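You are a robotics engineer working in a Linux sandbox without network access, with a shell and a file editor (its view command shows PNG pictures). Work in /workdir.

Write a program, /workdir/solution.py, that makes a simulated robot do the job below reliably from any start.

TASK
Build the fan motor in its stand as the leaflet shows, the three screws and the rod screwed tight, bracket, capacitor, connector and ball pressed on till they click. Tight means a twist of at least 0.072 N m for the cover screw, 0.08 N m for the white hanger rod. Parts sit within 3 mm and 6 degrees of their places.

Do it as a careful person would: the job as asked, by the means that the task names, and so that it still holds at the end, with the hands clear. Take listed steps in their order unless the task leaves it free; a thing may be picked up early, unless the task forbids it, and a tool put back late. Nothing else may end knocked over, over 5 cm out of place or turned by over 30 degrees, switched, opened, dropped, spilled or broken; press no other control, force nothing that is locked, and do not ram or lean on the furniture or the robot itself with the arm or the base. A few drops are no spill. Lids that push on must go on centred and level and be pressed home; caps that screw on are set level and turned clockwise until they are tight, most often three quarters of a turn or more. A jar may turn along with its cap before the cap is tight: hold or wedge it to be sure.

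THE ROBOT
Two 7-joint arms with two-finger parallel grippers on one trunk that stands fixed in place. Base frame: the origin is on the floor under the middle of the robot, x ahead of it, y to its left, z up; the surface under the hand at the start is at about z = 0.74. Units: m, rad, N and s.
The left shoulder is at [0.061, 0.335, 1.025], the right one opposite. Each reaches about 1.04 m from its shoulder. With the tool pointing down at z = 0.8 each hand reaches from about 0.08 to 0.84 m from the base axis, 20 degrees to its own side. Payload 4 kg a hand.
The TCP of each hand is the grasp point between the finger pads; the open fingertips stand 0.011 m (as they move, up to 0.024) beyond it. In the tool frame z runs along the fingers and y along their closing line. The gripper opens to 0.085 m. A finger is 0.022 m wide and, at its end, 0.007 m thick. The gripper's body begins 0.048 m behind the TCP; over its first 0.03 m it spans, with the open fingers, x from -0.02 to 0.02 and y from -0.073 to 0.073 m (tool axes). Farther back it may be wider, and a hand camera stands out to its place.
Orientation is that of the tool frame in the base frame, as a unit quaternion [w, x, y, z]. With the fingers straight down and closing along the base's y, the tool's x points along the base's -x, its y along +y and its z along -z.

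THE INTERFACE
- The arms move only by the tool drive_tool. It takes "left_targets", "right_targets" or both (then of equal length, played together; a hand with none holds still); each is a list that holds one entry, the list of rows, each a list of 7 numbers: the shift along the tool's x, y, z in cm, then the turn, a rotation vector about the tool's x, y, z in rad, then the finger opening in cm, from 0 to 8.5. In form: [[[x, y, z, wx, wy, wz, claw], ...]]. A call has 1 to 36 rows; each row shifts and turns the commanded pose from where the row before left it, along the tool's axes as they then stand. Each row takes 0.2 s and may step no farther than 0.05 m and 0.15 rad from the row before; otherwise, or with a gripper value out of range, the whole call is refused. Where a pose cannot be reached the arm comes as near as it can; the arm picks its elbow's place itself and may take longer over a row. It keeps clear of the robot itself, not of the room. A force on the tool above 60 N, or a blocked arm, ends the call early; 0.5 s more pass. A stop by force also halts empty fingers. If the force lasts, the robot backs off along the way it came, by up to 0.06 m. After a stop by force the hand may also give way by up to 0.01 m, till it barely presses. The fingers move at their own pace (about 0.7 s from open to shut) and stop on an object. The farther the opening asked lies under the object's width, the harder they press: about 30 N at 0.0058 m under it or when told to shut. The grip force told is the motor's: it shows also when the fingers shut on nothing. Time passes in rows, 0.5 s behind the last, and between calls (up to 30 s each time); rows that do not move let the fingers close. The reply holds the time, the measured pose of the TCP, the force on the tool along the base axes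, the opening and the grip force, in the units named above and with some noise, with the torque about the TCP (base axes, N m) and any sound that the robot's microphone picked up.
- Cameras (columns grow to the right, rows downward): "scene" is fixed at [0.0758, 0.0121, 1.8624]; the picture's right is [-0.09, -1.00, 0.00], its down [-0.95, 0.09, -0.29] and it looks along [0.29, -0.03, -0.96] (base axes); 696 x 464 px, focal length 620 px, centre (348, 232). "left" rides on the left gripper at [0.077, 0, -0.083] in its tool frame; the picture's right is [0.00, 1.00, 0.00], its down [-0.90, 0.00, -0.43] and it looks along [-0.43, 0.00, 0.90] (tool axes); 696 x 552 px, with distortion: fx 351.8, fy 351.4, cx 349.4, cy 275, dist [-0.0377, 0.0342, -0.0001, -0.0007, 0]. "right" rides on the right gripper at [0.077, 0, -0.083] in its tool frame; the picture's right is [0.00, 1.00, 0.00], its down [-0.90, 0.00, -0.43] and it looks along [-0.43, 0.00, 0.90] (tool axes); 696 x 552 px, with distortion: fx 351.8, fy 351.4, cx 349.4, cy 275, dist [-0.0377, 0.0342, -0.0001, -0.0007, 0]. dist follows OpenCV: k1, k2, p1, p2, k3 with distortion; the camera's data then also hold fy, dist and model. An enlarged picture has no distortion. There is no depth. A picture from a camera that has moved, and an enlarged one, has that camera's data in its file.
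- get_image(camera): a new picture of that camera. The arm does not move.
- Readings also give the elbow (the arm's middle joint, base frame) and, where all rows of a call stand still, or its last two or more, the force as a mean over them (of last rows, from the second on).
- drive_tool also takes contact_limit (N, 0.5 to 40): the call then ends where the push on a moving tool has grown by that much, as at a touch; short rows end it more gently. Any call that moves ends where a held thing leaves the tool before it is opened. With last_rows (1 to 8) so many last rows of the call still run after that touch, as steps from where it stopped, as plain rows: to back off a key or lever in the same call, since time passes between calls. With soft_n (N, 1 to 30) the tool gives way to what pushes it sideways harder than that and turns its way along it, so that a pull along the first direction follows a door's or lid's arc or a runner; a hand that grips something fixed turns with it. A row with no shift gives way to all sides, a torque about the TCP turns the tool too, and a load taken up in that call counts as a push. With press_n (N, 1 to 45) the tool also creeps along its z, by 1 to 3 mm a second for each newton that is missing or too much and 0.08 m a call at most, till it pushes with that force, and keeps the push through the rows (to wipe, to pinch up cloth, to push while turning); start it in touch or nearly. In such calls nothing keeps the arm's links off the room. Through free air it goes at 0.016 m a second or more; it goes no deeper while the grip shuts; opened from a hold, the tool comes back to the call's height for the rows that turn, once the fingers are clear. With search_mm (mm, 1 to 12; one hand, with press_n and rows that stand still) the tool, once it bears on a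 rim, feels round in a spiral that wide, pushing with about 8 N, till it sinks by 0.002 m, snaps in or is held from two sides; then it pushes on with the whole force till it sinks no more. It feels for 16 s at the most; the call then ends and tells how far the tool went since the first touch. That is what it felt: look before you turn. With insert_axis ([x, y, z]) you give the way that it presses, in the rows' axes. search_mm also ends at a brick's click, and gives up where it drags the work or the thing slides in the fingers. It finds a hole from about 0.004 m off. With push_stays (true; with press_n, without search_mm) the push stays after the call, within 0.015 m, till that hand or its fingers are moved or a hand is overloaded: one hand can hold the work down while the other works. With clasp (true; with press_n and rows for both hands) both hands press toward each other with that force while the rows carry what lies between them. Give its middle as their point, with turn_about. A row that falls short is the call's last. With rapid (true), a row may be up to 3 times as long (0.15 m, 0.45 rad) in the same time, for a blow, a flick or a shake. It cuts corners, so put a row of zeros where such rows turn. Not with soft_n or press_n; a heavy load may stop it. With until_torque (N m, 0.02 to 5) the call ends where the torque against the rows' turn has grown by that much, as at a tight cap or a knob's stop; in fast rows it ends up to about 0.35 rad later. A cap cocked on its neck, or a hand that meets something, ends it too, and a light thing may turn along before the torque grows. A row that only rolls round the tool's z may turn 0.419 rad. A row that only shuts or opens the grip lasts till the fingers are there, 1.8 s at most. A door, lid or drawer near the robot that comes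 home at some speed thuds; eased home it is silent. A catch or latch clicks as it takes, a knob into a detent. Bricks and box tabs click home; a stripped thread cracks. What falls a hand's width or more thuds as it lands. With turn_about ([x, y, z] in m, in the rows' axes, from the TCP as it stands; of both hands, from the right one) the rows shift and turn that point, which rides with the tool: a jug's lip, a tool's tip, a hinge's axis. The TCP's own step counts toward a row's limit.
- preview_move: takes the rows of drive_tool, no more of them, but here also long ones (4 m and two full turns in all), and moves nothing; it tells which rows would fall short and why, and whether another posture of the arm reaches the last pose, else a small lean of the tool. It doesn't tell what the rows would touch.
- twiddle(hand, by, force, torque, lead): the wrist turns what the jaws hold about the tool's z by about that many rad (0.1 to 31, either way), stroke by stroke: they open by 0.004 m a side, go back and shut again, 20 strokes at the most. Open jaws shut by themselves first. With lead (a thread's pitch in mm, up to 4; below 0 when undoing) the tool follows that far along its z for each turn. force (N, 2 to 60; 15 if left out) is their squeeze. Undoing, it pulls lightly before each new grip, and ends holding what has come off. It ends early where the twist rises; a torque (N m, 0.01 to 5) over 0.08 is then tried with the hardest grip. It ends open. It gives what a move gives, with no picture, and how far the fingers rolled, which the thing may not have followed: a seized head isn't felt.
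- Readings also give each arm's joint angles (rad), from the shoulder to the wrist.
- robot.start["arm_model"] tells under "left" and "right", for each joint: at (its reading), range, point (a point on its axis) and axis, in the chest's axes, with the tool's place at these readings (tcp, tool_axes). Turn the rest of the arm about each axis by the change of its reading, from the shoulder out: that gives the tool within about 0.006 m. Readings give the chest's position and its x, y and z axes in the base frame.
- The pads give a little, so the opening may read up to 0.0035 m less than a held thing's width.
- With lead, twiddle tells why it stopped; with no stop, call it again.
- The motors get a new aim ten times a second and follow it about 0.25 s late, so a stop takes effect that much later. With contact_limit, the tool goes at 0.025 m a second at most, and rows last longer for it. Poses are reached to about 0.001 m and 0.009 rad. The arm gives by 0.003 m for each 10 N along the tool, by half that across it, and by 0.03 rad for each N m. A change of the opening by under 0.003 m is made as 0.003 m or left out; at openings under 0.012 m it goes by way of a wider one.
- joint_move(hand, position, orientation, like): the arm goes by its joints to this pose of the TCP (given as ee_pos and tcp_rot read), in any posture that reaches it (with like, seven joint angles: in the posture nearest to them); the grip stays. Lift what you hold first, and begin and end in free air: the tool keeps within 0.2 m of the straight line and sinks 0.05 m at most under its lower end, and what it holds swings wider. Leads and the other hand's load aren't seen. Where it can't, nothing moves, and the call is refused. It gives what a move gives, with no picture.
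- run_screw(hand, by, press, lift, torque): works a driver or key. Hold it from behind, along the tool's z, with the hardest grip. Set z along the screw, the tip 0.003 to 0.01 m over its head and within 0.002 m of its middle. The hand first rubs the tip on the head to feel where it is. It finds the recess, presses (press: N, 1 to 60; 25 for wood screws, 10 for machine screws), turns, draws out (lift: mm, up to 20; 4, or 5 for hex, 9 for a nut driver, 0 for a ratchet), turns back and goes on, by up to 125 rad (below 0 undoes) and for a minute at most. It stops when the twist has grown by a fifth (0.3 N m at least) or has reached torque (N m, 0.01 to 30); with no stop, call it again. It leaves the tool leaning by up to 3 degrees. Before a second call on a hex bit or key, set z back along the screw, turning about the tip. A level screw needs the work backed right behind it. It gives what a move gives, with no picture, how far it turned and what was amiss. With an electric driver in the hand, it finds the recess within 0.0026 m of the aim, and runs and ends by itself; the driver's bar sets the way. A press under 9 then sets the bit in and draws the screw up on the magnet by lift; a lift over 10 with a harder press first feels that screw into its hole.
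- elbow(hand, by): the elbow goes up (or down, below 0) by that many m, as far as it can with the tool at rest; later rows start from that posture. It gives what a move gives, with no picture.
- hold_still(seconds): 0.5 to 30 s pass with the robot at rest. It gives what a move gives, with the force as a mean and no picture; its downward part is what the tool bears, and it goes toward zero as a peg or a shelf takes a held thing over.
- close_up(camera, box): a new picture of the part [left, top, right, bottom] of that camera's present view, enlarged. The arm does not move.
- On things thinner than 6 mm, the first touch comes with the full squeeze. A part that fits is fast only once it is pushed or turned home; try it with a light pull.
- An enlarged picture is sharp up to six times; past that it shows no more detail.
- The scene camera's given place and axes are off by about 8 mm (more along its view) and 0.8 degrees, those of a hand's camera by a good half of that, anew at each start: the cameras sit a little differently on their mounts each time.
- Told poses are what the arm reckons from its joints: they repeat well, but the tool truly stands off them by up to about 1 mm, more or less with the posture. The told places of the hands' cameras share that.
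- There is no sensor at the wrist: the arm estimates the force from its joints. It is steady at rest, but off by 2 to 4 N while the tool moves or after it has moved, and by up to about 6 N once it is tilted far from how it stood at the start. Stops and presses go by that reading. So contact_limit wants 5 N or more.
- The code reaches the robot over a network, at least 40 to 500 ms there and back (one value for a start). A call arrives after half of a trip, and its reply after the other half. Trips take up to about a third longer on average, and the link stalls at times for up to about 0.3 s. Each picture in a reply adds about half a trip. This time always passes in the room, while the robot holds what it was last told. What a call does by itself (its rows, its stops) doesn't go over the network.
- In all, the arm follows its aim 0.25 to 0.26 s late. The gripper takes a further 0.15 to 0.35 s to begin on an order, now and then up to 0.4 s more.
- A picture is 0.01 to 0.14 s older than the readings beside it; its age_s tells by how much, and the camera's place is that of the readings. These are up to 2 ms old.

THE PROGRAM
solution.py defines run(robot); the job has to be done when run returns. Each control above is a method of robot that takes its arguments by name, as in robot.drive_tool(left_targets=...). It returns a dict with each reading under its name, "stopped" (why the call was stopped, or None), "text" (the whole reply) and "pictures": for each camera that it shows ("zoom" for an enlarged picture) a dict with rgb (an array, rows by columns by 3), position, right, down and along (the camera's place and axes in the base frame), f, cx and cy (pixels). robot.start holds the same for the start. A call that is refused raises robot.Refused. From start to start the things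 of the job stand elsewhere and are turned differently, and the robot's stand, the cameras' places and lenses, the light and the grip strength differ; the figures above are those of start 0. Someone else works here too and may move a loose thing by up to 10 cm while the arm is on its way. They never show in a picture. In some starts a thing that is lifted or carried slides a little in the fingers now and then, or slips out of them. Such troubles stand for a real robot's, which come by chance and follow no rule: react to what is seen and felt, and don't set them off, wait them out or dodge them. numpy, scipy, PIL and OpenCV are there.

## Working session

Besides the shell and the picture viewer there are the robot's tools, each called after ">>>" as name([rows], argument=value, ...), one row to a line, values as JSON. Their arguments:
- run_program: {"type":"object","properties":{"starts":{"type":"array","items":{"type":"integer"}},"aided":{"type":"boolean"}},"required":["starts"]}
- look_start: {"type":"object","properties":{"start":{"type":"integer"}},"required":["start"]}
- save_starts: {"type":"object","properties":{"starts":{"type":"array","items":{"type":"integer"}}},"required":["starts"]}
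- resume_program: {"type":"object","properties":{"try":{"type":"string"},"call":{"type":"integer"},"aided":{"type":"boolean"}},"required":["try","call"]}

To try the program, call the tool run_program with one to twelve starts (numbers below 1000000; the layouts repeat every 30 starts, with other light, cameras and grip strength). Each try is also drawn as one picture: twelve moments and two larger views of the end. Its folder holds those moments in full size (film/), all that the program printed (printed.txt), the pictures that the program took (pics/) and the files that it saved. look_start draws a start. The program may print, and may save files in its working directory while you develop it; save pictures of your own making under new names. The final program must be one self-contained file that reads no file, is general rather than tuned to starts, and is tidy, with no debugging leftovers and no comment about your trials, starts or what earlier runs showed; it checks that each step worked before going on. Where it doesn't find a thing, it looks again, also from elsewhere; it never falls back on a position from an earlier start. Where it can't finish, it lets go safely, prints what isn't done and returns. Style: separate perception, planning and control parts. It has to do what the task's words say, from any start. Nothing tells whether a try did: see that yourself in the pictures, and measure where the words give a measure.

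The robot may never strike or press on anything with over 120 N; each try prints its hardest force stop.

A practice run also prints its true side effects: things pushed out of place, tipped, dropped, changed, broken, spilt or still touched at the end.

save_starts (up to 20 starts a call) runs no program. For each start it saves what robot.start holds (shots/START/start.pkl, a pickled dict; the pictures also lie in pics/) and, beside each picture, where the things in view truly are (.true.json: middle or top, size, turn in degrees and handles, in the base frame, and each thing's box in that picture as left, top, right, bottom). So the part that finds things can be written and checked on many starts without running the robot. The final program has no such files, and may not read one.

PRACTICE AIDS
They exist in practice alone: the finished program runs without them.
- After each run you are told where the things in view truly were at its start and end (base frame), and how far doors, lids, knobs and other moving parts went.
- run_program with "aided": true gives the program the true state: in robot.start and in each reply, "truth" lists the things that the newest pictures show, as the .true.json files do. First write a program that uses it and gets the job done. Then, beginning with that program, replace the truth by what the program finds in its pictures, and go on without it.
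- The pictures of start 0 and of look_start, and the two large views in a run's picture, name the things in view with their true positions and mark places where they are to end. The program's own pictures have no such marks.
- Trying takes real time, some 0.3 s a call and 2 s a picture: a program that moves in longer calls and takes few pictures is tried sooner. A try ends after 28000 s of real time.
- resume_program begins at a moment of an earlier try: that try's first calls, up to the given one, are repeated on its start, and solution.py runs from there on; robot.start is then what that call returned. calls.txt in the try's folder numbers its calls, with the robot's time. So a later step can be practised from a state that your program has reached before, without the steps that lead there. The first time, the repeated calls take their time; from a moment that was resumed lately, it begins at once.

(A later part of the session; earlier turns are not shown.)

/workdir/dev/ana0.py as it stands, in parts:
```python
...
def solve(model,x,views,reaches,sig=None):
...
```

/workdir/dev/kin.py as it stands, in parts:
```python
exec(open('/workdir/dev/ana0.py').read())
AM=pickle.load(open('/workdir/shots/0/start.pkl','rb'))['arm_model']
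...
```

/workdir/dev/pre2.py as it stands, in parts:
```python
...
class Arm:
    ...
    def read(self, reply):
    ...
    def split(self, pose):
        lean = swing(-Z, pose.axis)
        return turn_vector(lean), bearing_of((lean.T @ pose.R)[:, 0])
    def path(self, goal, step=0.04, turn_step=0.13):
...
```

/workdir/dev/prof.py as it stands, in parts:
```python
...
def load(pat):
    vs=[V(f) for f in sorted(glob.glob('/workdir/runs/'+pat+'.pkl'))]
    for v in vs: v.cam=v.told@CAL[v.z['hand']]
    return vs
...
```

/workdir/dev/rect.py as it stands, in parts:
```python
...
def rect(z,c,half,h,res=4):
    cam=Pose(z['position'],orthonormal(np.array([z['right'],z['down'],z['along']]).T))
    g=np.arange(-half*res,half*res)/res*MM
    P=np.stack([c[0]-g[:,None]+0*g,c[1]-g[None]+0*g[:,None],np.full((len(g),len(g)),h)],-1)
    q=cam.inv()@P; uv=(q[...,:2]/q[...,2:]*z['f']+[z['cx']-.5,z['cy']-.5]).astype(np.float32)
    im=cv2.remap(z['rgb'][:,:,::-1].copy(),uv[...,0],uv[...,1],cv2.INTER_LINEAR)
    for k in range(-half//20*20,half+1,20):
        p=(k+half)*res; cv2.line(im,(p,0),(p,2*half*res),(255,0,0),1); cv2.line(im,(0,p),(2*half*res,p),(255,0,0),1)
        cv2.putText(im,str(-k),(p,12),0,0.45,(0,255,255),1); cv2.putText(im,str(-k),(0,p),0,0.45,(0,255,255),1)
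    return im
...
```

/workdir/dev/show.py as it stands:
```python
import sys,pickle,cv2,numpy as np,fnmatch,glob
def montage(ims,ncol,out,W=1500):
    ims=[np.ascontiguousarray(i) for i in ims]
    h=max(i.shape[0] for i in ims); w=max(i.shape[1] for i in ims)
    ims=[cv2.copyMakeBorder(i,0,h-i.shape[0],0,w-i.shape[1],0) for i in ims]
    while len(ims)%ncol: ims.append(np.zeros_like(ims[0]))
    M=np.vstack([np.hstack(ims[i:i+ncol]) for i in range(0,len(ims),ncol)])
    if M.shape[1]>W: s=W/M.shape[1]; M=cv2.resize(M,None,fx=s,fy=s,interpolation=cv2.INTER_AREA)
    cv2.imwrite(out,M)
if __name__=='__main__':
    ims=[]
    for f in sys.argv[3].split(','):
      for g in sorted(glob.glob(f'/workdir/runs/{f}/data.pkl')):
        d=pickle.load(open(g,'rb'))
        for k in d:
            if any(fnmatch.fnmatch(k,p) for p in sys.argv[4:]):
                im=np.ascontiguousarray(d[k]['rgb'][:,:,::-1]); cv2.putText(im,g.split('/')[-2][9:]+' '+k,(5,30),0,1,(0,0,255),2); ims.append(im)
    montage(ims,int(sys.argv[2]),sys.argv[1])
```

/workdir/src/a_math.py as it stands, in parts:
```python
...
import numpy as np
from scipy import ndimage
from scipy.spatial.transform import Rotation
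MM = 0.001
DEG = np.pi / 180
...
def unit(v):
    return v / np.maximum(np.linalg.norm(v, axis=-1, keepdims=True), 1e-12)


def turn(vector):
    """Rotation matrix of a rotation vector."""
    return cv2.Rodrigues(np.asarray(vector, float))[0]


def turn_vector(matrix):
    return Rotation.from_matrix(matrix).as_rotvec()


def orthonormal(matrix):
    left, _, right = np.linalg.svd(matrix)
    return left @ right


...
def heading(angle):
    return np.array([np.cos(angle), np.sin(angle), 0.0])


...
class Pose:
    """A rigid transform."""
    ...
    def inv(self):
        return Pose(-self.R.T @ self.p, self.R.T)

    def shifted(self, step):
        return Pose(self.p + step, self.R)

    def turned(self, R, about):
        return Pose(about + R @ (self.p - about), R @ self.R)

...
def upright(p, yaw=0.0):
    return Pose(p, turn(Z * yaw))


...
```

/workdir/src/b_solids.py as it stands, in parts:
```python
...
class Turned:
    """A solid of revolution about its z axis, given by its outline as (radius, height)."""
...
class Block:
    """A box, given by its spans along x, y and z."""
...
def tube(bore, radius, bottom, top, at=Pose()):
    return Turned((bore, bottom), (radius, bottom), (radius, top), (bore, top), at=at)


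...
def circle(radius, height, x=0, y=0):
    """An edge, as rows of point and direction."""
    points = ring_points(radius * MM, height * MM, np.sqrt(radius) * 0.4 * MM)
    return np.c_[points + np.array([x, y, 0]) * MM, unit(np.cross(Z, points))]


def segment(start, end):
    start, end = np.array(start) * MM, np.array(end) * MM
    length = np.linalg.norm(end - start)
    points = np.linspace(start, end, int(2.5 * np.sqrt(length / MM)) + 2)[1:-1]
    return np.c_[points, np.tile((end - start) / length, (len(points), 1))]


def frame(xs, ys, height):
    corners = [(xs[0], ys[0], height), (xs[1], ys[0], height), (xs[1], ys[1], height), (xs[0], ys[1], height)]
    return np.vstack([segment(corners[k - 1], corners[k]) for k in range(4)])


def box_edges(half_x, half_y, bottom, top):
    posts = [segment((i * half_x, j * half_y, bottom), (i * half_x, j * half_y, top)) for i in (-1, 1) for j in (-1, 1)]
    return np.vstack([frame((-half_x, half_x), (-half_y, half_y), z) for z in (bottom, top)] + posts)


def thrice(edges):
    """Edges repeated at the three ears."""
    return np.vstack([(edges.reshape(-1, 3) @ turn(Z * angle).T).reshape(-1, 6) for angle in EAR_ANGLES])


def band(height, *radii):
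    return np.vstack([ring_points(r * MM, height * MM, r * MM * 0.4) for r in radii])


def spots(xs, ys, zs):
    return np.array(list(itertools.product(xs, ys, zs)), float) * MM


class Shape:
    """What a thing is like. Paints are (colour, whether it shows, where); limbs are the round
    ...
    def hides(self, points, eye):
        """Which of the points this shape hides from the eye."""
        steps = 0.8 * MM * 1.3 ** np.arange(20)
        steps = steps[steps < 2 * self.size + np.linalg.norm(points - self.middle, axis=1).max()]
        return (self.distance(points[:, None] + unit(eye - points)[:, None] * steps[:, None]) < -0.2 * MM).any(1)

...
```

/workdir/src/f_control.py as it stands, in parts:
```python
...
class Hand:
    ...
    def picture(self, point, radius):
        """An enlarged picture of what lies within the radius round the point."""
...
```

View /tmp/m1.png

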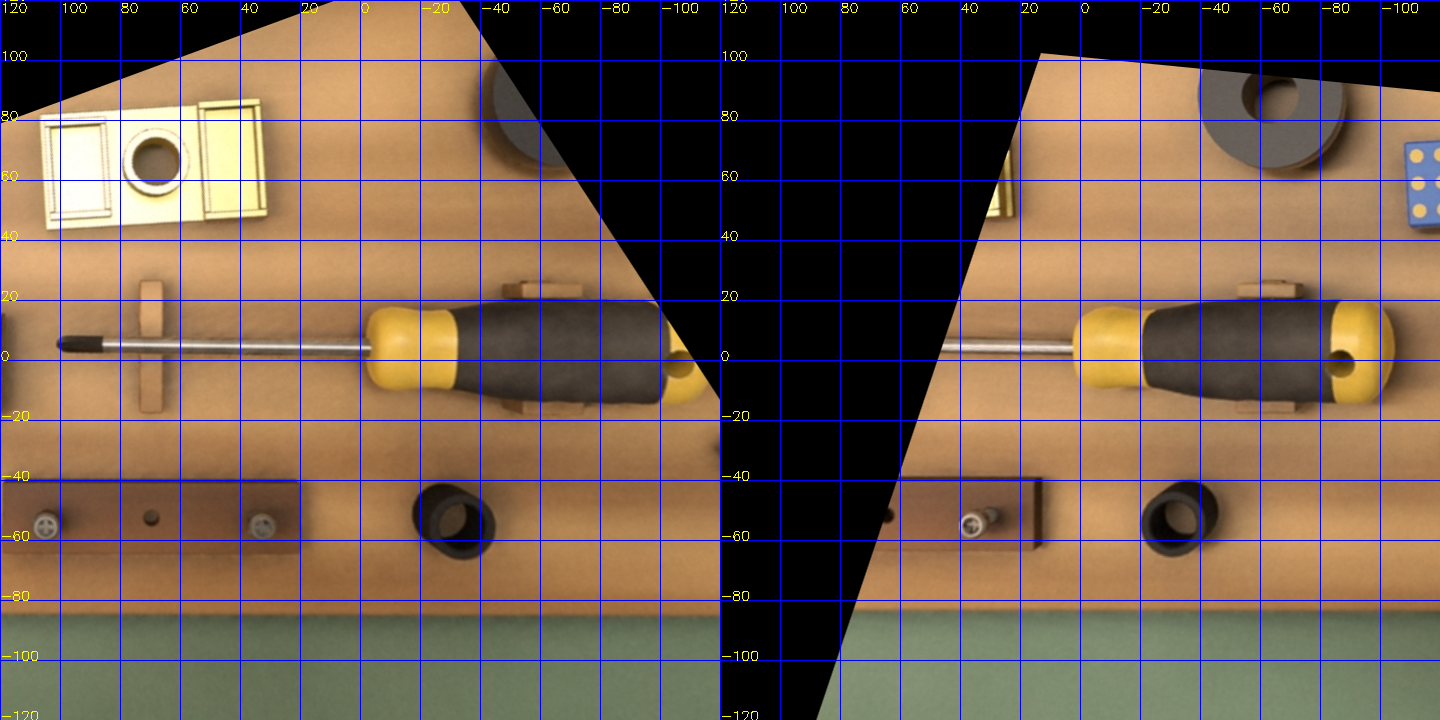

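View /tmp/m2.png

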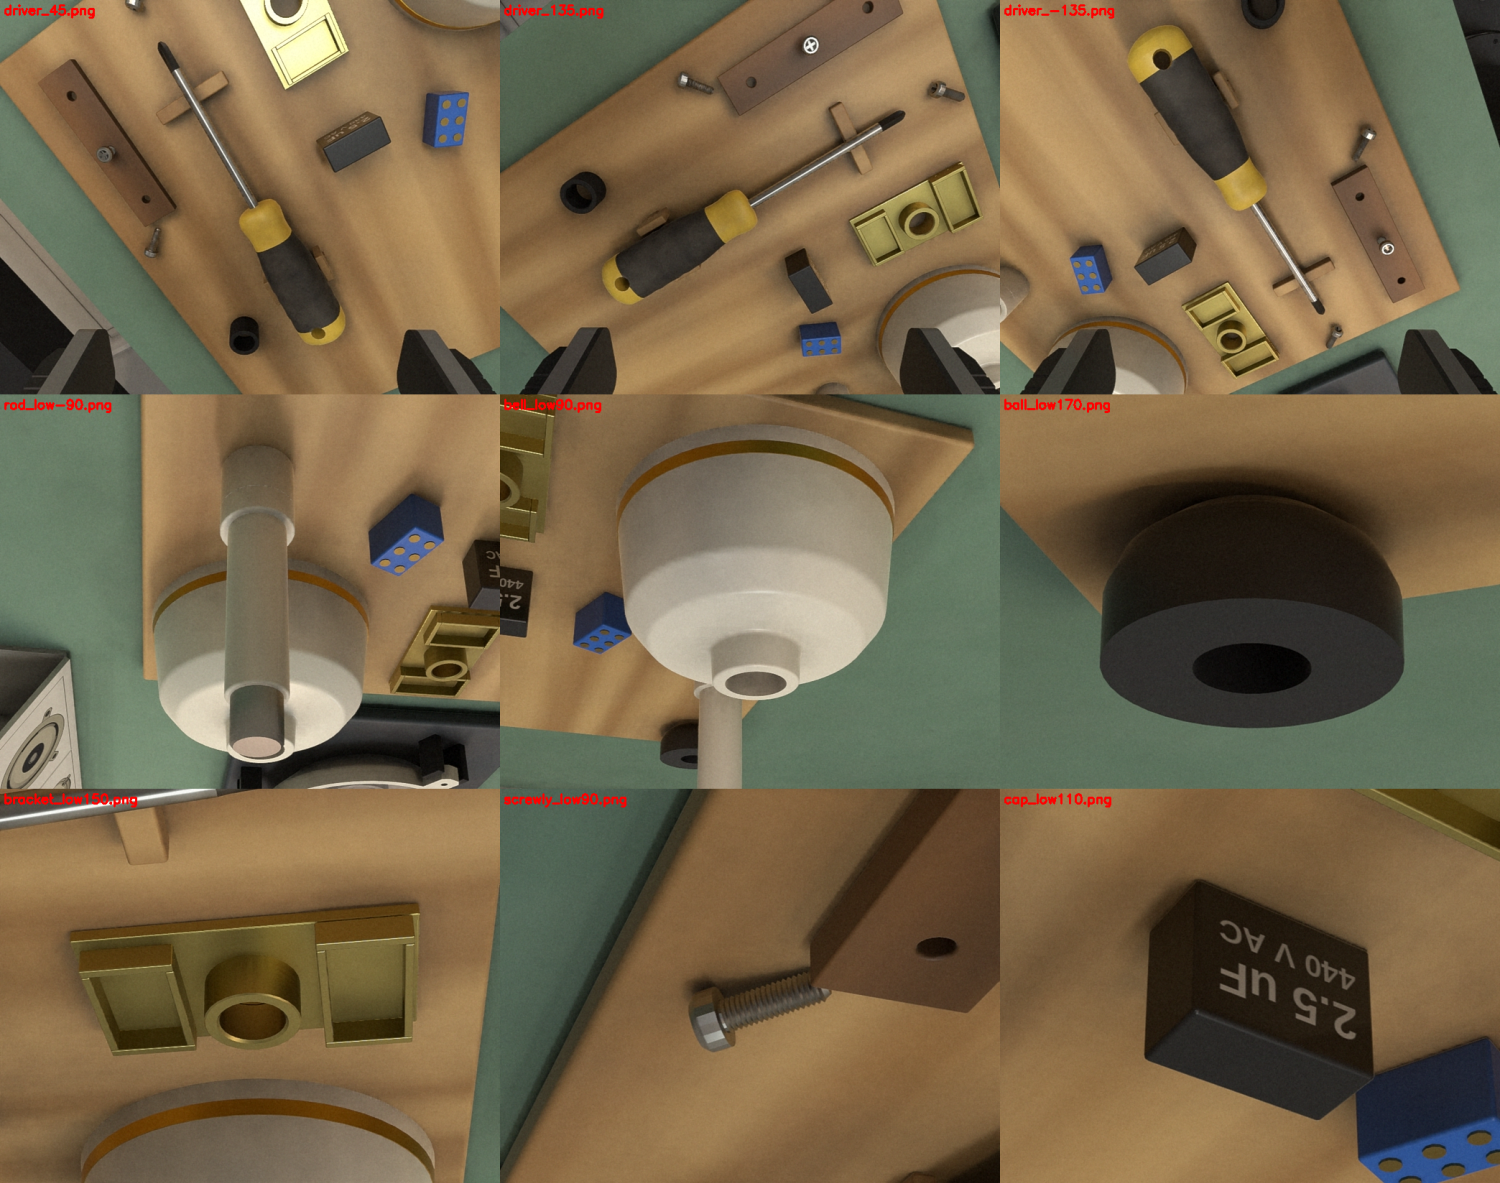

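```bash
cd /workdir; cat > src/c_parts.py <<'EOF'


EAR_ANGLES = np.array([0, 120, 240]) * DEG
EAR_RADIUS = 78 * MM
BENCH_TOP = 0.74


def ears(bottom, top):
    return [Block((66, 86.4), (-8, 8), (bottom, top), at=upright((0, 0, 0), angle)) for angle in EAR_ANGLES]


def ear_edges(hole, height):
    sides = [segment((68, y, height), (82, y, height)) for y in (-8, 8)]
    return thrice(np.vstack([circle(hole, height, x=78)] + sides))


def lying(axis, angle, height, middle):
    """A way to rest: turned over about an axis, with its middle (mm up its own z) at that height."""
    R = turn(axis * angle * DEG)
    return Pose((height * Z - R @ Z * middle) * MM, R)


def pocket(near, far, half):
    walls = [((-half - 2, half + 2), (y, y + 2 * np.sign(y - other))) for y, other in ((near, far), (far, near))]
    walls += [((x, x + 2 * np.sign(x)), (near, far)) for x in (-half, half)]
    return [Block(xs, ys, (0, 9)) for xs, ys in walls]


LOWER_COVER = Shape(
    'lower cover',
    [Turned((0, -29), (68, -29), (68, 0), (63.1, 0), (63.1, -7), (55, -7), (44, -24), (22, -24), (22, -16),
            (18.7, -16), (18.7, -24), (0, -24)), Block((-95, 95), (-95, 95), (-41, -29))] + ears(-29, 0),
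    edges=[circle(68, 0), circle(63.1, 0), ear_edges(2.06, 0)],
    paints=[('pale', True, band(0, 65.5)), ('pale', False, band(-15, 50)), ('pale', True, band(-24, 33)),
            ('pale', False, band(-29, 92))],
    turns=3, lies=[Pose((0, 0, 41 * MM))])

BEARING = Shape(
    'bearing', [tube(7.5, 17.5, 0, 11)],
    edges=[circle(15, 11), circle(10.4, 11)],
    paints=[('blue', True, band(11, 12.7)), ('blue', False, band(11, 5, 20))])

RING = Shape(
    'rotor ring', [tube(51, 62, 0, 14)],
    edges=[circle(61.7, 14), circle(51.3, 14)],
    paints=[('pale', True, band(14, 56.5)), ('pale', False, band(14, 25, 42))])

STATOR = Shape(
    'stator', [Turned((0, 0), (7.4, 0), (7.4, 8), (50, 8), (50, 26.4), (45, 30), (10, 30), (10, 33), (7.4, 33),
                      (7.4, 101), (6, 104), (0, 104))],
    edges=[circle(50, 26.4), circle(18, 30), circle(6, 104)], limbs=[(7.4, 36, 7.4, 100)],
    paints=[('copper', True, band(29, 24, 39)), ('copper', False, band(29, 14, 58)), ('pale', True, band(30, 14))])

SPACER = Shape(
    'spacer', [tube(7.5, 11, 0, 10)],
    edges=[circle(10.85, 9.85), circle(7.65, 9.85), circle(10.9, 0.2)], limbs=[(11, 0, 11, 10)],
    paints=[('brass', True, band(10, 9.2)), ('brass', False, band(5, 17))])

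UPPER_COVER = Shape(
    'upper cover', [Turned((11.3, 0), (67.7, 0), (67.7, 10.2), (62, 13.5), (46, 19.6), (22.5, 24), (22.5, 36.6),
                           (11.3, 36.6))] + ears(0, 10.3),
    edges=[circle(67.7, 10.2), circle(45.9, 19.6), circle(40.1, 20.6), circle(11.3, 36.6), ear_edges(2.7, 10.3)],
    paints=[('pale', True, band(16, 55, 32)), ('brass', True, band(20, 43)), ('pale', False, band(10, 80))],
    turns=3)

SCREW = Shape(
    'screw', [Turned((0, 0), (2.5, 0), (2.5, 15), (4.4, 15), (4.4, 18.5), (3.7, 20), (0, 20))],
    edges=[circle(4.35, 15), circle(3.7, 20), circle(2.0, 0)], limbs=[(2.4, 1, 2.4, 15), (4.35, 15, 4.35, 19)],
    paints=[('steel', True, spots([0], [0], [2, 5, 8, 11, 14])), ('steel', True, band(17.5, 1.5))],
    lies=[lying(Y, 81, 3.3, 10), Pose()])

COLLAR = Shape(
    'collar', [tube(7.5, 11, 0, 18)],
    edges=[circle(10.85, 17.85), circle(7.65, 17.85), circle(10.9, 0.2)], limbs=[(11, 0, 11, 18)],
    paints=[('black', True, band(18, 9.2)), ('black', False, band(9, 19))])

BRACKET = Shape(
    'bracket', [Block((-20, 20), (-38, 38), (0, 3)), tube(7.5, 11, 0, 14)] + pocket(17, 35, 17.6)
    + pocket(-17.5, -35, 14.6),
    edges=[circle(10.9, 14), circle(7.7, 14), frame((-20, 20), (-38, 38), 3), frame((-17.6, 17.6), (17, 35), 9),
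           frame((-14.6, 14.6), (-35, -17.5), 9)],
    paints=[('lime', True, spots([-15, 15], [-10, 0, 10], [3])), ('lime', True, spots([-8, 8], [-26, 26], [3])),
            ('lime', False, band(3, 48))],
    turns=1)

CAPACITOR = Shape(
    'capacitor', [Block((-17, 17), (-8, 8), (0, 26))],
    edges=[box_edges(16.85, 7.85, 0.15, 25.85)],
    paints=[('black', True, spots([-15, 0, 15], [-6, 6], [2, 24]))],
    turns=2, lies=[Pose(), lying(X, 90, 8, 13)])

CONNECTOR = Shape(
    'connector', [Block((-14, 14), (-8, 8), (0, 18))],
    edges=[box_edges(13.85, 7.85, 0.15, 17.85)] + [circle(2.2, 18, x, y) for x in (-9, 0, 9) for y in (-4, 4)],
    paints=[('blue', True, spots([-12.5, -4.5, 4.5, 12.5], [-5, 0, 5], [18])), ('blue', False, band(9, 24))],
    turns=2)

ROD = Shape(
    'rod', [Turned((7.5, 0), (14, 0), (14, 30), (10.9, 30), (10.9, 100), (9, 100), (9, 117), (7.9, 118), (0, 118),
                   (0, 25), (7.5, 25))],
    edges=[circle(7.9, 118), circle(10.9, 100), circle(14, 30), circle(14, 0)],
    limbs=[(10.9, 30, 10.9, 100), (14, 0, 14, 30)],
    paints=[('pale', True, spots([0], [0], [10, 30, 50, 70, 90, 110])), ('pale', False, band(60, 30))])

BELL = Shape(
    'bell', [Turned((53, 0), (55, 0), (55, 8), (48.9, 43.6), (40, 52), (16, 56), (16, 70), (11.1, 70), (11.1, 52),
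                    (46, 43))],
    edges=[circle(16, 70), circle(11.1, 70), circle(55, 0)], limbs=[(55, 8, 48.9, 43.6)],
    paints=[('pale', True, band(52, 25, 40)), ('pale', False, band(0, 75)), ('pale', False, band(70, 6))])

BALL = Shape(
    'ball', [Turned((9.2, 0), (17, 0), (23.4, 12), (23.4, 22), (9.2, 22))],
    edges=[circle(23.4, 22), circle(9.2, 22)],
    paints=[('black', True, band(22, 13, 20)), ('black', False, band(15, 32))])

STRIP = Shape(
    'screw strip', [Block((-12, 12), (-50, 50), (0, 7))],
    edges=[frame((-12, 12), (-50, 50), 7)],
    paints=[('brown', True, spots([-7, 7], [-44, -20, 20, 44], [7])), ('brown', False, spots([-20, 20], [-30, 0, 30], [0]))],
    turns=2)

DRIVER = Shape(
    'screwdriver', [Turned((0, -101), (3, -99), (3, 0), (13, 3), (12, 24), (16.5, 55), (17, 92), (10, 102), (0, 103)),
                    Block((2, 21), (-22, 22), (-74, -66)), Block((2, 21), (-22, 22), (50, 75))],
    edges=[], limbs=[(3, -95, 3, 0), (12.5, 4, 12, 24), (12, 24, 16.3, 55), (16.3, 55, 17, 90)],
    paints=[('brass', True, spots([0], [-5, 5], [8, 16, 96])), ('black', True, spots([0], [-7, 7], [40, 55, 70]))],
    lies=[lying(Y, 88, 20, 0)])

BOARD = Shape(
    'board', [Block((-160, 160), (-170, 170), (0, 8))], edges=[frame((-160, 160), (-170, 170), 8)], turns=2)
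EOF
cat > src/d_perception.py <<'EOF'


# ======================================================================================
# Perception
# ======================================================================================

class View:
    """An enlarged picture with the place of its camera."""

    def __init__(self, picture, camera_error=Pose()):
        axes = np.array([picture['right'], picture['down'], picture['along']]).T
        self.told = Pose(picture['position'], orthonormal(axes))
        self.camera = self.told @ camera_error
        self.focal, self.centre = picture['f'], np.array([picture['cx'], picture['cy']]) - 0.5
        self.rgb = cv2.GaussianBlur(picture['rgb'].astype(np.float32), (0, 0), 0.9)
        self.size = np.array(self.rgb.shape[1::-1])
        self.blinds = []

    def project(self, points):
        seen = self.camera.inv() @ points
        return seen[..., :2] / np.maximum(seen[..., 2:], 0.01) * self.focal + self.centre

    def inside(self, pixels):
        return np.all((pixels > 2) & (pixels < self.size - 3), axis=-1)

    def pixel_size(self, point):
        return (self.camera.inv() @ point)[2] / self.focal

    def outline(self, shape, pose):
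        """Points and directions of the edges that this view can show of a thing."""
        edges = shape.outline(pose.inv() @ self.camera.p)
        points, directions = pose @ edges[:, :3], edges[:, 3:] @ pose.R.T
        clear = np.ones(len(points), bool)
        for blind in self.blinds:
            inverse = blind.pose.inv()
            clear &= ~blind.shape.hides(inverse @ points, inverse @ self.camera.p)
        return points[clear], directions[clear]

    def edge_offsets(self, points, directions, reach):
        """How far from each point, across its edge, the picture shows an edge."""
        across = unit(np.cross(directions, points - self.camera.p))
        pixel = self.pixel_size(points.mean(0))
        reach = max(reach / pixel, 2)
        steps = np.arange(-int(reach) - 2, int(reach) + 3)
        pixels = self.project(points[:, None] + across[:, None] * steps[:, None] * pixel)
        profile = sample(self.rgb, pixels)
        slope = np.linalg.norm(profile[:, 2:] - profile[:, :-2], axis=2) / (profile.mean((1, 2))[:, None] + 30)
        before, here, after = slope[:, :-2], slope[:, 1:-1], slope[:, 2:]
        merit = ((here >= before) & (here > after)) * here * np.exp(-(steps[2:-2] / reach) ** 2)
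        best = np.arange(len(points)), merit.argmax(1)
        fine = 0.5 * (before[best] - after[best]) / np.minimum(before[best] - 2 * here[best] + after[best], -1e-6)
        weight = np.clip(merit[best] / 0.1 - 0.3, 0, 1) * self.inside(pixels).all(1)
        return (steps[2:-2][best[1]] + np.clip(fine, -1, 1)) * pixel, across, weight


def sample(image, pixels):
    flat = pixels.reshape(-1, pixels.shape[-2], 2).astype(np.float32)
    values = cv2.remap(image, flat, None, cv2.INTER_LINEAR, borderMode=cv2.BORDER_REPLICATE)
    return values.reshape(pixels.shape[:-1] + image.shape[2:])


def fit(shape, pose, views, reach=2 * MM, leeway=(5 * MM,) * 3 + (0.3,) * 3, axes=np.eye(3)):
    """Moves a thing till its edges lie on those in the views. The leeway says how far it may be
    expected to shift along and to turn about the axes."""
    start, stiffness = pose, (0.3 * MM / np.array(leeway)) ** 2
    for reach in np.geomspace(reach, 0.3 * MM, 7):
        middle = pose @ shape.middle
        rows, offsets, weights = [np.zeros((0, 6))], [[]], [[]]
        for view in views:
            points, directions = view.outline(shape, pose)
            if len(points):
                offset, across, weight = view.edge_offsets(points, directions, reach)
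                rows.append(np.c_[across @ axes, np.cross(points - middle, across) @ axes])
                offsets.append(offset)
                weights.append(weight)
        rows, offsets, weights = np.vstack(rows), np.concatenate(offsets), np.concatenate(weights)
        back = np.r_[(start @ shape.middle - middle) @ axes, turn_vector(start.R @ pose.R.T) @ axes]
        step = np.zeros(6)
        for _ in range(4):
            trust = weights / (1 + ((offsets - rows @ step) / (reach / 3)) ** 2)
            step = np.linalg.solve(rows.T @ (rows * trust[:, None]) + np.diag(stiffness),
                                   rows.T @ (trust * offsets) + stiffness * back)
        pose = pose.turned(turn(axes @ step[3:]), middle).shifted(axes @ step[:3])
    return pose


def calibrate(views, guess):
    """How the camera sits off its told place, from views of the lower cover; and that cover's pose."""
    marks = np.array([heading(angle) * EAR_RADIUS for angle in EAR_ANGLES])
    seen = [(view.camera.inv() @ pose) @ marks for view, pose in zip(views, guess)]

    def unpack(x):
        return Pose(x[:3], turn(x[3:6])), upright(x[6:9], x[9])

    def misses(x):
        error, cover = unpack(x)
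        return np.concatenate([((view.told @ error) @ points - cover @ marks).ravel()
                               for view, points in zip(views, seen)] + [x[:6] * 0.01])

    result = least_squares(misses, np.r_[np.zeros(6), guess[0].p, guess[0].yaw], x_scale=MM)
    return *unpack(result.x), np.abs(result.fun).max()
EOF
sed -i 's/^from scipy import ndimage/from scipy import ndimage\nfrom scipy.optimize import least_squares/' src/a_math.py
cat > dev/lib.py <<'EOF'
import glob,pickle,sys,time
for f in sorted(glob.glob('/workdir/src/[a-e]_*.py')): exec(compile(open(f).read(),f,'exec'))
sys.path.insert(0,'/workdir/dev')
from show import montage
np.set_printoptions(precision=2,suppress=True,linewidth=170)
def draw(v,shape,pose,im=None,col=(0,0,255),crop=None,txt=''):
    im=np.ascontiguousarray(v.rgb[:,:,::-1]).astype(np.uint8) if im is None else im
    P,_=v.outline(shape,pose)
    for u in v.project(P): cv2.circle(im,(int(u[0]*16),int(u[1]*16)),16,col,-1,cv2.LINE_AA,4)
    if crop:
        c=v.project(pose@shape.middle); h=max(40,shape.size*crop/v.pixel_size(pose.p))
        s=200/h; im=cv2.warpAffine(im,np.array([[s,0,200-s*c[0]],[0,s,200-s*c[1]]]),(400,400))
    cv2.putText(im,txt,(4,20),0,0.6,(0,255,255),2)
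    return im
def datasets():
    return {int(g.split('start')[1].split('/')[0]):pickle.load(open(g,'rb')) for g in sorted(glob.glob('/workdir/runs/02[01]_*/data.pkl'))}
EOF
cat > dev/cal3.py <<'EOF'
exec(open('/workdir/dev/lib.py').read())
cal={}
for s,d in datasets().items():
    for h in ('left','right'):
        views=[View(d[k]) for k in d if k.startswith('cal'+h)]
        poses=[]
        for v in views:
            best=None
            g=np.linalg.norm(np.stack(np.gradient(np.log(v.rgb+30),axis=(0,1)),-1).reshape(*v.rgb.shape[:2],6),axis=2).astype(np.float32); g=cv2.GaussianBlur(np.minimum(g,.3),(0,0),1.5)
            P=LOWER_COVER.edges[:,:3]
            for z in np.arange(.761,.801,.003):
                dx,dy=np.meshgrid(np.arange(-14,14.1,1),np.arange(-14,14.1,1)); c=d['org']+np.c_[.0175+dx.ravel()*MM,.0077+dy.ravel()*MM,0*dx.ravel()+z]
                sc=sample(g,v.project(c[:,None]+P[None])).mean(1); k=sc.argmax()
                if best is None or sc[k]>best[0]: best=(sc[k],c[k])
            poses.append(fit(LOWER_COVER,Pose(best[1]),[v],1.5*MM))
        e,c,m=calibrate(views,poses); cal[s,h]=(e.p,e.R)
        print(s,h,len(views),e.p*1e3,turn_vector(e.R)*1e3,(c.p-d['org'])*1e3,round(c.yaw/DEG,2),round(m*1e3,2))
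pickle.dump(cal,open('/workdir/dev/cal.pkl','wb'))
EOF
python3 dev/cal3.py
```

```text
1 left 4 [ 1.52 -2.46  3.47] [-6.62 -8.89  3.78] [ 17.62   7.21 780.5 ] 0.15 0.54
1 right 4 [1.39 1.68 0.  ] [ 1.06  3.12 -2.98] [ 17.94   6.93 780.54] 0.05 0.24
11 left 4 [-3.56  1.1   9.38] [ 3.6  -2.52 -0.39] [ 18.17   7.8  780.8 ] 0.03 0.21
11 right 4 [ 3.7  -3.76 -0.59] [-1.21  5.24  5.47] [ 18.36   7.61 781.72] -0.15 0.31
2 left 4 [ 1.05 -1.99 -0.1 ] [ 0.88 -6.48  0.64] [ 17.41   6.32 780.14] -0.22 0.31
2 right 4 [0.31 0.01 4.77] [-3.73  6.27  2.95] [ 17.37   6.9  780.12] -0.31 0.52
24 left 4 [-2.11 -1.26 -5.22] [10.29  1.1  -4.48] [ 17.1    7.83 779.57] 0.07 0.29
24 right 4 [-1.04  2.78 -2.15] [-2.36 -1.78 -3.23] [ 17.58   6.85 781.12] 0.35 0.3
10 left 4 [-3.6   0.04  2.12] [-10.95 -10.65   0.73] [ 19.     6.33 780.59] -0.13 0.22
10 right 4 [ 1.66 -3.06  8.4 ] [ 6.   -5.58  0.17] [ 18.37   6.77 782.15] -0.15 0.24
14 left 4 [-1.38  3.15 -1.73] [ 8.09 -0.68 -1.03] [ 16.83   6.76 780.41] -0.31 0.29
14 right 4 [-0.98  2.63  1.83] [-12.33   3.22   4.31] [ 17.36   7.34 780.99] -0.07 0.21
17 left 4 [ 1.   -2.08 -2.79] [-0.79 -5.78  4.59] [ 18.72   6.64 780.72] 0.04 0.28
17 right 4 [-2.37 -1.63 -5.81] [ 6.07 -3.74  8.8 ] [ 17.93   7.49 780.99] -0.83 0.54
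19 left 4 [-1.39  3.34 -5.42] [-1.72 -4.29  2.49] [ 18.67   5.7  781.35] -0.04 0.25
19 right 4 [-2.57  0.33 12.8 ] [4.16 0.66 4.92] [ 18.68   8.13 782.49] -0.0 0.36
22 left 4 [-0.84 -1.93  7.41] [5.64 5.63 9.08] [ 18.29   7.54 780.62] -0.2 0.25
22 right 4 [ 6.15 -2.29 -4.46] [  3.13  -6.02 -11.56] [ 18.11   7.31 781.49] -0.3 0.21
23 left 4 [-2.11 -0.88 -3.72] [ 0.54 -2.07  4.83] [ 18.77   7.69 780.46] 0.24 0.13
23 right 4 [-4.79  1.26 -3.26] [-1.73  5.8   1.52] [ 17.77   7.3  781.13] 0.0 0.25
26 left 3 [ 1.12 10.05 -2.76] [ 1.95  3.76 -0.89] [ 17.53   7.56 799.25] 0.33 0.23
26 right 4 [-2.91 -2.97 -1.02] [-0.45 -4.65  5.11] [ 17.59   6.82 781.47] -0.14 0.18
28 left 3 [-3.23 -0.86 -0.39] [ 3.18 -3.7  -2.9 ] [ 17.99   8.21 785.09] 0.06 0.36
28 right 4 [ 0.68 -3.47 -2.67] [ 0.59  5.63 -6.47] [ 17.36   7.55 781.08] -0.01 0.38
3 left 4 [ -1.37  -0.25 -10.03] [-1.53 -6.02 -3.36] [ 18.8    6.32 780.34] -0.16 0.21
3 right 4 [-0.64  3.61 10.7 ] [12.99  0.63  0.79] [ 19.15   6.79 781.99] -0.07 0.38
6 left 4 [ 3.5   1.28 -6.15] [ 0.63  2.35 -4.41] [ 18.41   7.4  780.86] -0.07 0.28
6 right 4 [-4.76  0.57 -4.03] [ 9.69 -2.98 -7.89] [ 18.38   7.29 781.78] 0.11 0.16
7 left 4 [ 0.33 -0.03  0.36] [-3.87 -2.41  2.02] [ 18.52   6.46 781.17] -0.1 0.22
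7 right 4 [-2.29 -0.45  5.97] [-2.59 -2.38 -1.4 ] [ 17.6    7.08 782.19] -0.09 0.25
8 left 4 [0.25 0.78 3.47] [-0.56  2.19  8.32] [ 17.67   6.44 780.49] -0.56 0.57
8 right 4 [-3.45 -1.26  3.15] [-10.88  -7.4    9.33] [ 18.64   6.85 781.23] -0.11 0.16
```

```bash
cd /workdir; cat >> dev/lib.py <<'EOF'
CAL=pickle.load(open('/workdir/dev/cal.pkl','rb')) if glob.glob('/workdir/dev/cal.pkl') else {}
NAMES={'ball bearing':BEARING,'rotor ring':RING,'wound stator':STATOR,'brass spacer':SPACER,'upper motor cover':UPPER_COVER,'black collar':COLLAR,'white bell cover':BELL,'cover screw':SCREW,'clip bracket':BRACKET,'black box capacitor':CAPACITOR,'blue connector':CONNECTOR,'white hanger rod':ROD,'black hanger ball':BALL,'yellow screwdriver':DRIVER}
EOF
cat > dev/col.py <<'EOF'
exec(open('/workdir/dev/lib.py').read())
import collections
S=collections.defaultdict(list)
for s,d in datasets().items():
    if s in(23,26,28): continue
    for h in ('left','right'):
        e=Pose(*CAL[s,h]); v=View(d['cal'+h+'0'],e); org=d['org']
        white=np.median(sample(v.rgb,v.project(org+[.0178,.007,.781]+band(0,65.5))[None])[0],0)
        for k in d:
            if not isinstance(d[k],dict) or d[k]['hand']!=h or k.startswith('cal') or k=='wide': continue
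            v=View(d[k],e); im=np.log((v.rgb+8)/(white/white[1])); 
            f=np.dstack([im[...,0]-im[...,1],im[...,2]-im[...,1],im[...,1]-np.median(im[...,1])]).astype(np.float32)
            def add(n,P):
                u=v.project(P); ok=v.inside(u)
                if ok.all(): S[n].append(sample(f,u[None])[0])
            sg=1 if h=='left' else -1
            add('wood',org+np.array([[0.16,0.14*sg,.748],[-0.14,0.14*sg-0.3*(sg<0),.748]])[:1]); add('wood',org+np.array([[-0.02,0.30*sg+0.01,.748]]))
            add('green',org+np.array([[-0.175,0.2*sg,.74]])); add('green',org+np.array([[0.19,0.2*sg,.74]]))
            if h=='right': add('strip',org+[-.112,-.183,.748]+spots([-7,7],[-20,20],[7])); add('yellow',org+[-.054,-.265,.78]+spots([0],[0],[0])); add('grip',org+[-.054,-.31,.785]+spots([0],[0],[0]))
            for o in d['things']:
                sh=NAMES.get(o['name'])
                if sh is None or sh is DRIVER: continue
                c=np.array(o['centre'])
                if sh is SCREW: add('screw',c[None]); continue
                if sh is CAPACITOR: add('cap',c+spots([0],[0],[8])); continue
                if o['tilt']>3: continue
                p=np.r_[c[:2]-([.01,0] if sh is UPPER_COVER else 0),o['foot_top_z'][0]]
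                for col,on,P in sh.paints:
                    if on: add(sh.name+':'+col,upright(p,(o['yaw']+90)*DEG)@P)
for k,v in S.items():
    v=np.vstack(v); q=np.percentile(v,[3,25,50,75,97],axis=0)
    print(k.ljust(22),len(v),'r/g',q[:,0],'b/g',q[:,1],'L',q[:,2])
EOF
python3 dev/col.py
```

```text
wood                   184 r/g [0.11 0.14 0.15 0.17 0.21] b/g [-0.3  -0.24 -0.22 -0.19 -0.14] L [-0.19 -0.02  0.03  0.08  0.17]
green                  89 r/g [-0.25 -0.23 -0.22 -0.21 -0.19] b/g [-0.1  -0.07 -0.06 -0.05 -0.03] L [-0.12 -0.06 -0.02  0.02  0.09]
bearing:blue           795 r/g [-0.36 -0.31 -0.29 -0.27 -0.22] b/g [0.5  0.54 0.55 0.57 0.63] L [-0.78 -0.65 -0.61 -0.58 -0.47]
spacer:brass           780 r/g [-0.08  0.15  0.21  0.23  0.27] b/g [-1.04 -0.94 -0.81 -0.66 -0.04] L [-0.56 -0.43 -0.23  0.22  0.53]
rotor ring:pale        330 r/g [-0.09 -0.06 -0.04 -0.03 -0.  ] b/g [0.04 0.06 0.08 0.09 0.13] L [0.08 0.31 0.45 0.53 0.61]
stator:copper          900 r/g [-0.04  0.26  0.54  0.67  0.93] b/g [-0.95 -0.76 -0.56 -0.22  0.12] L [-1.5  -1.05 -0.51 -0.07  0.42]
stator:pale            465 r/g [-0.04 -0.    0.01  0.03  0.22] b/g [-0.18 -0.09 -0.06 -0.03  0.02] L [-0.63  0.17  0.28  0.36  0.44]
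upper cover:pale       930 r/g [-0.04 -0.02 -0.01  0.    0.03] b/g [-0.04 -0.01  0.    0.01  0.03] L [0.23 0.32 0.37 0.42 0.48]
upper cover:brass      465 r/g [-0.08  0.12  0.17  0.21  0.24] b/g [-1.   -0.93 -0.86 -0.7  -0.06] L [-0.67 -0.39  0.09  0.32  0.62]
strip                  60 r/g [0.18 0.21 0.23 0.26 0.28] b/g [-0.27 -0.22 -0.18 -0.13 -0.1 ] L [-0.54 -0.46 -0.39 -0.34 -0.21]
yellow                 32 r/g [0.1  0.11 0.12 0.12 0.13] b/g [-0.7  -0.68 -0.66 -0.61 -0.56] L [0.28 0.33 0.35 0.38 0.39]
grip                   31 r/g [-0.    0.    0.01  0.02  0.03] b/g [0.02 0.03 0.04 0.04 0.06] L [-0.65 -0.58 -0.56 -0.54 -0.43]
collar:black           675 r/g [-0.04 -0.02 -0.01  0.01  0.1 ] b/g [-0.11  0.04  0.06  0.08  0.1 ] L [-1.19 -1.   -0.88 -0.83 -0.69]
screw                  203 r/g [-0.05  0.01  0.03  0.06  0.14] b/g [-0.15 -0.05 -0.02 -0.    0.09] L [-0.76 -0.56 -0.44 -0.23  0.58]
bracket:lime           632 r/g [-0.1  -0.03  0.04  0.06  0.09] b/g [-0.48 -0.42 -0.39 -0.26  0.09] L [-0.32 -0.18  0.01  0.61  0.82]
cap                    80 r/g [-0.08 -0.05 -0.02 -0.01  0.03] b/g [0.02 0.07 0.09 0.11 0.12] L [-1.29 -1.02 -0.81 -0.39  0.2 ]
connector:blue         696 r/g [-0.55 -0.51 -0.41 -0.34 -0.22] b/g [0.46 0.54 0.58 0.62 0.65] L [-0.44 -0.33 -0.24 -0.13 -0.  ]
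ball:black             1380 r/g [-0.07 -0.05 -0.04 -0.03 -0.  ] b/g [0.06 0.09 0.1  0.11 0.13] L [-0.92 -0.79 -0.62 -0.46 -0.3 ]
rod:pale               282 r/g [-0.1  -0.05 -0.01  0.02  0.05] b/g [-0.11 -0.07 -0.04  0.05  0.14] L [-0.38 -0.01  0.12  0.34  0.71]
bell:pale              900 r/g [-0.03 -0.01 -0.    0.01  0.03] b/g [-0.03 -0.    0.01  0.02  0.04] L [0.2  0.36 0.45 0.52 0.61]
```

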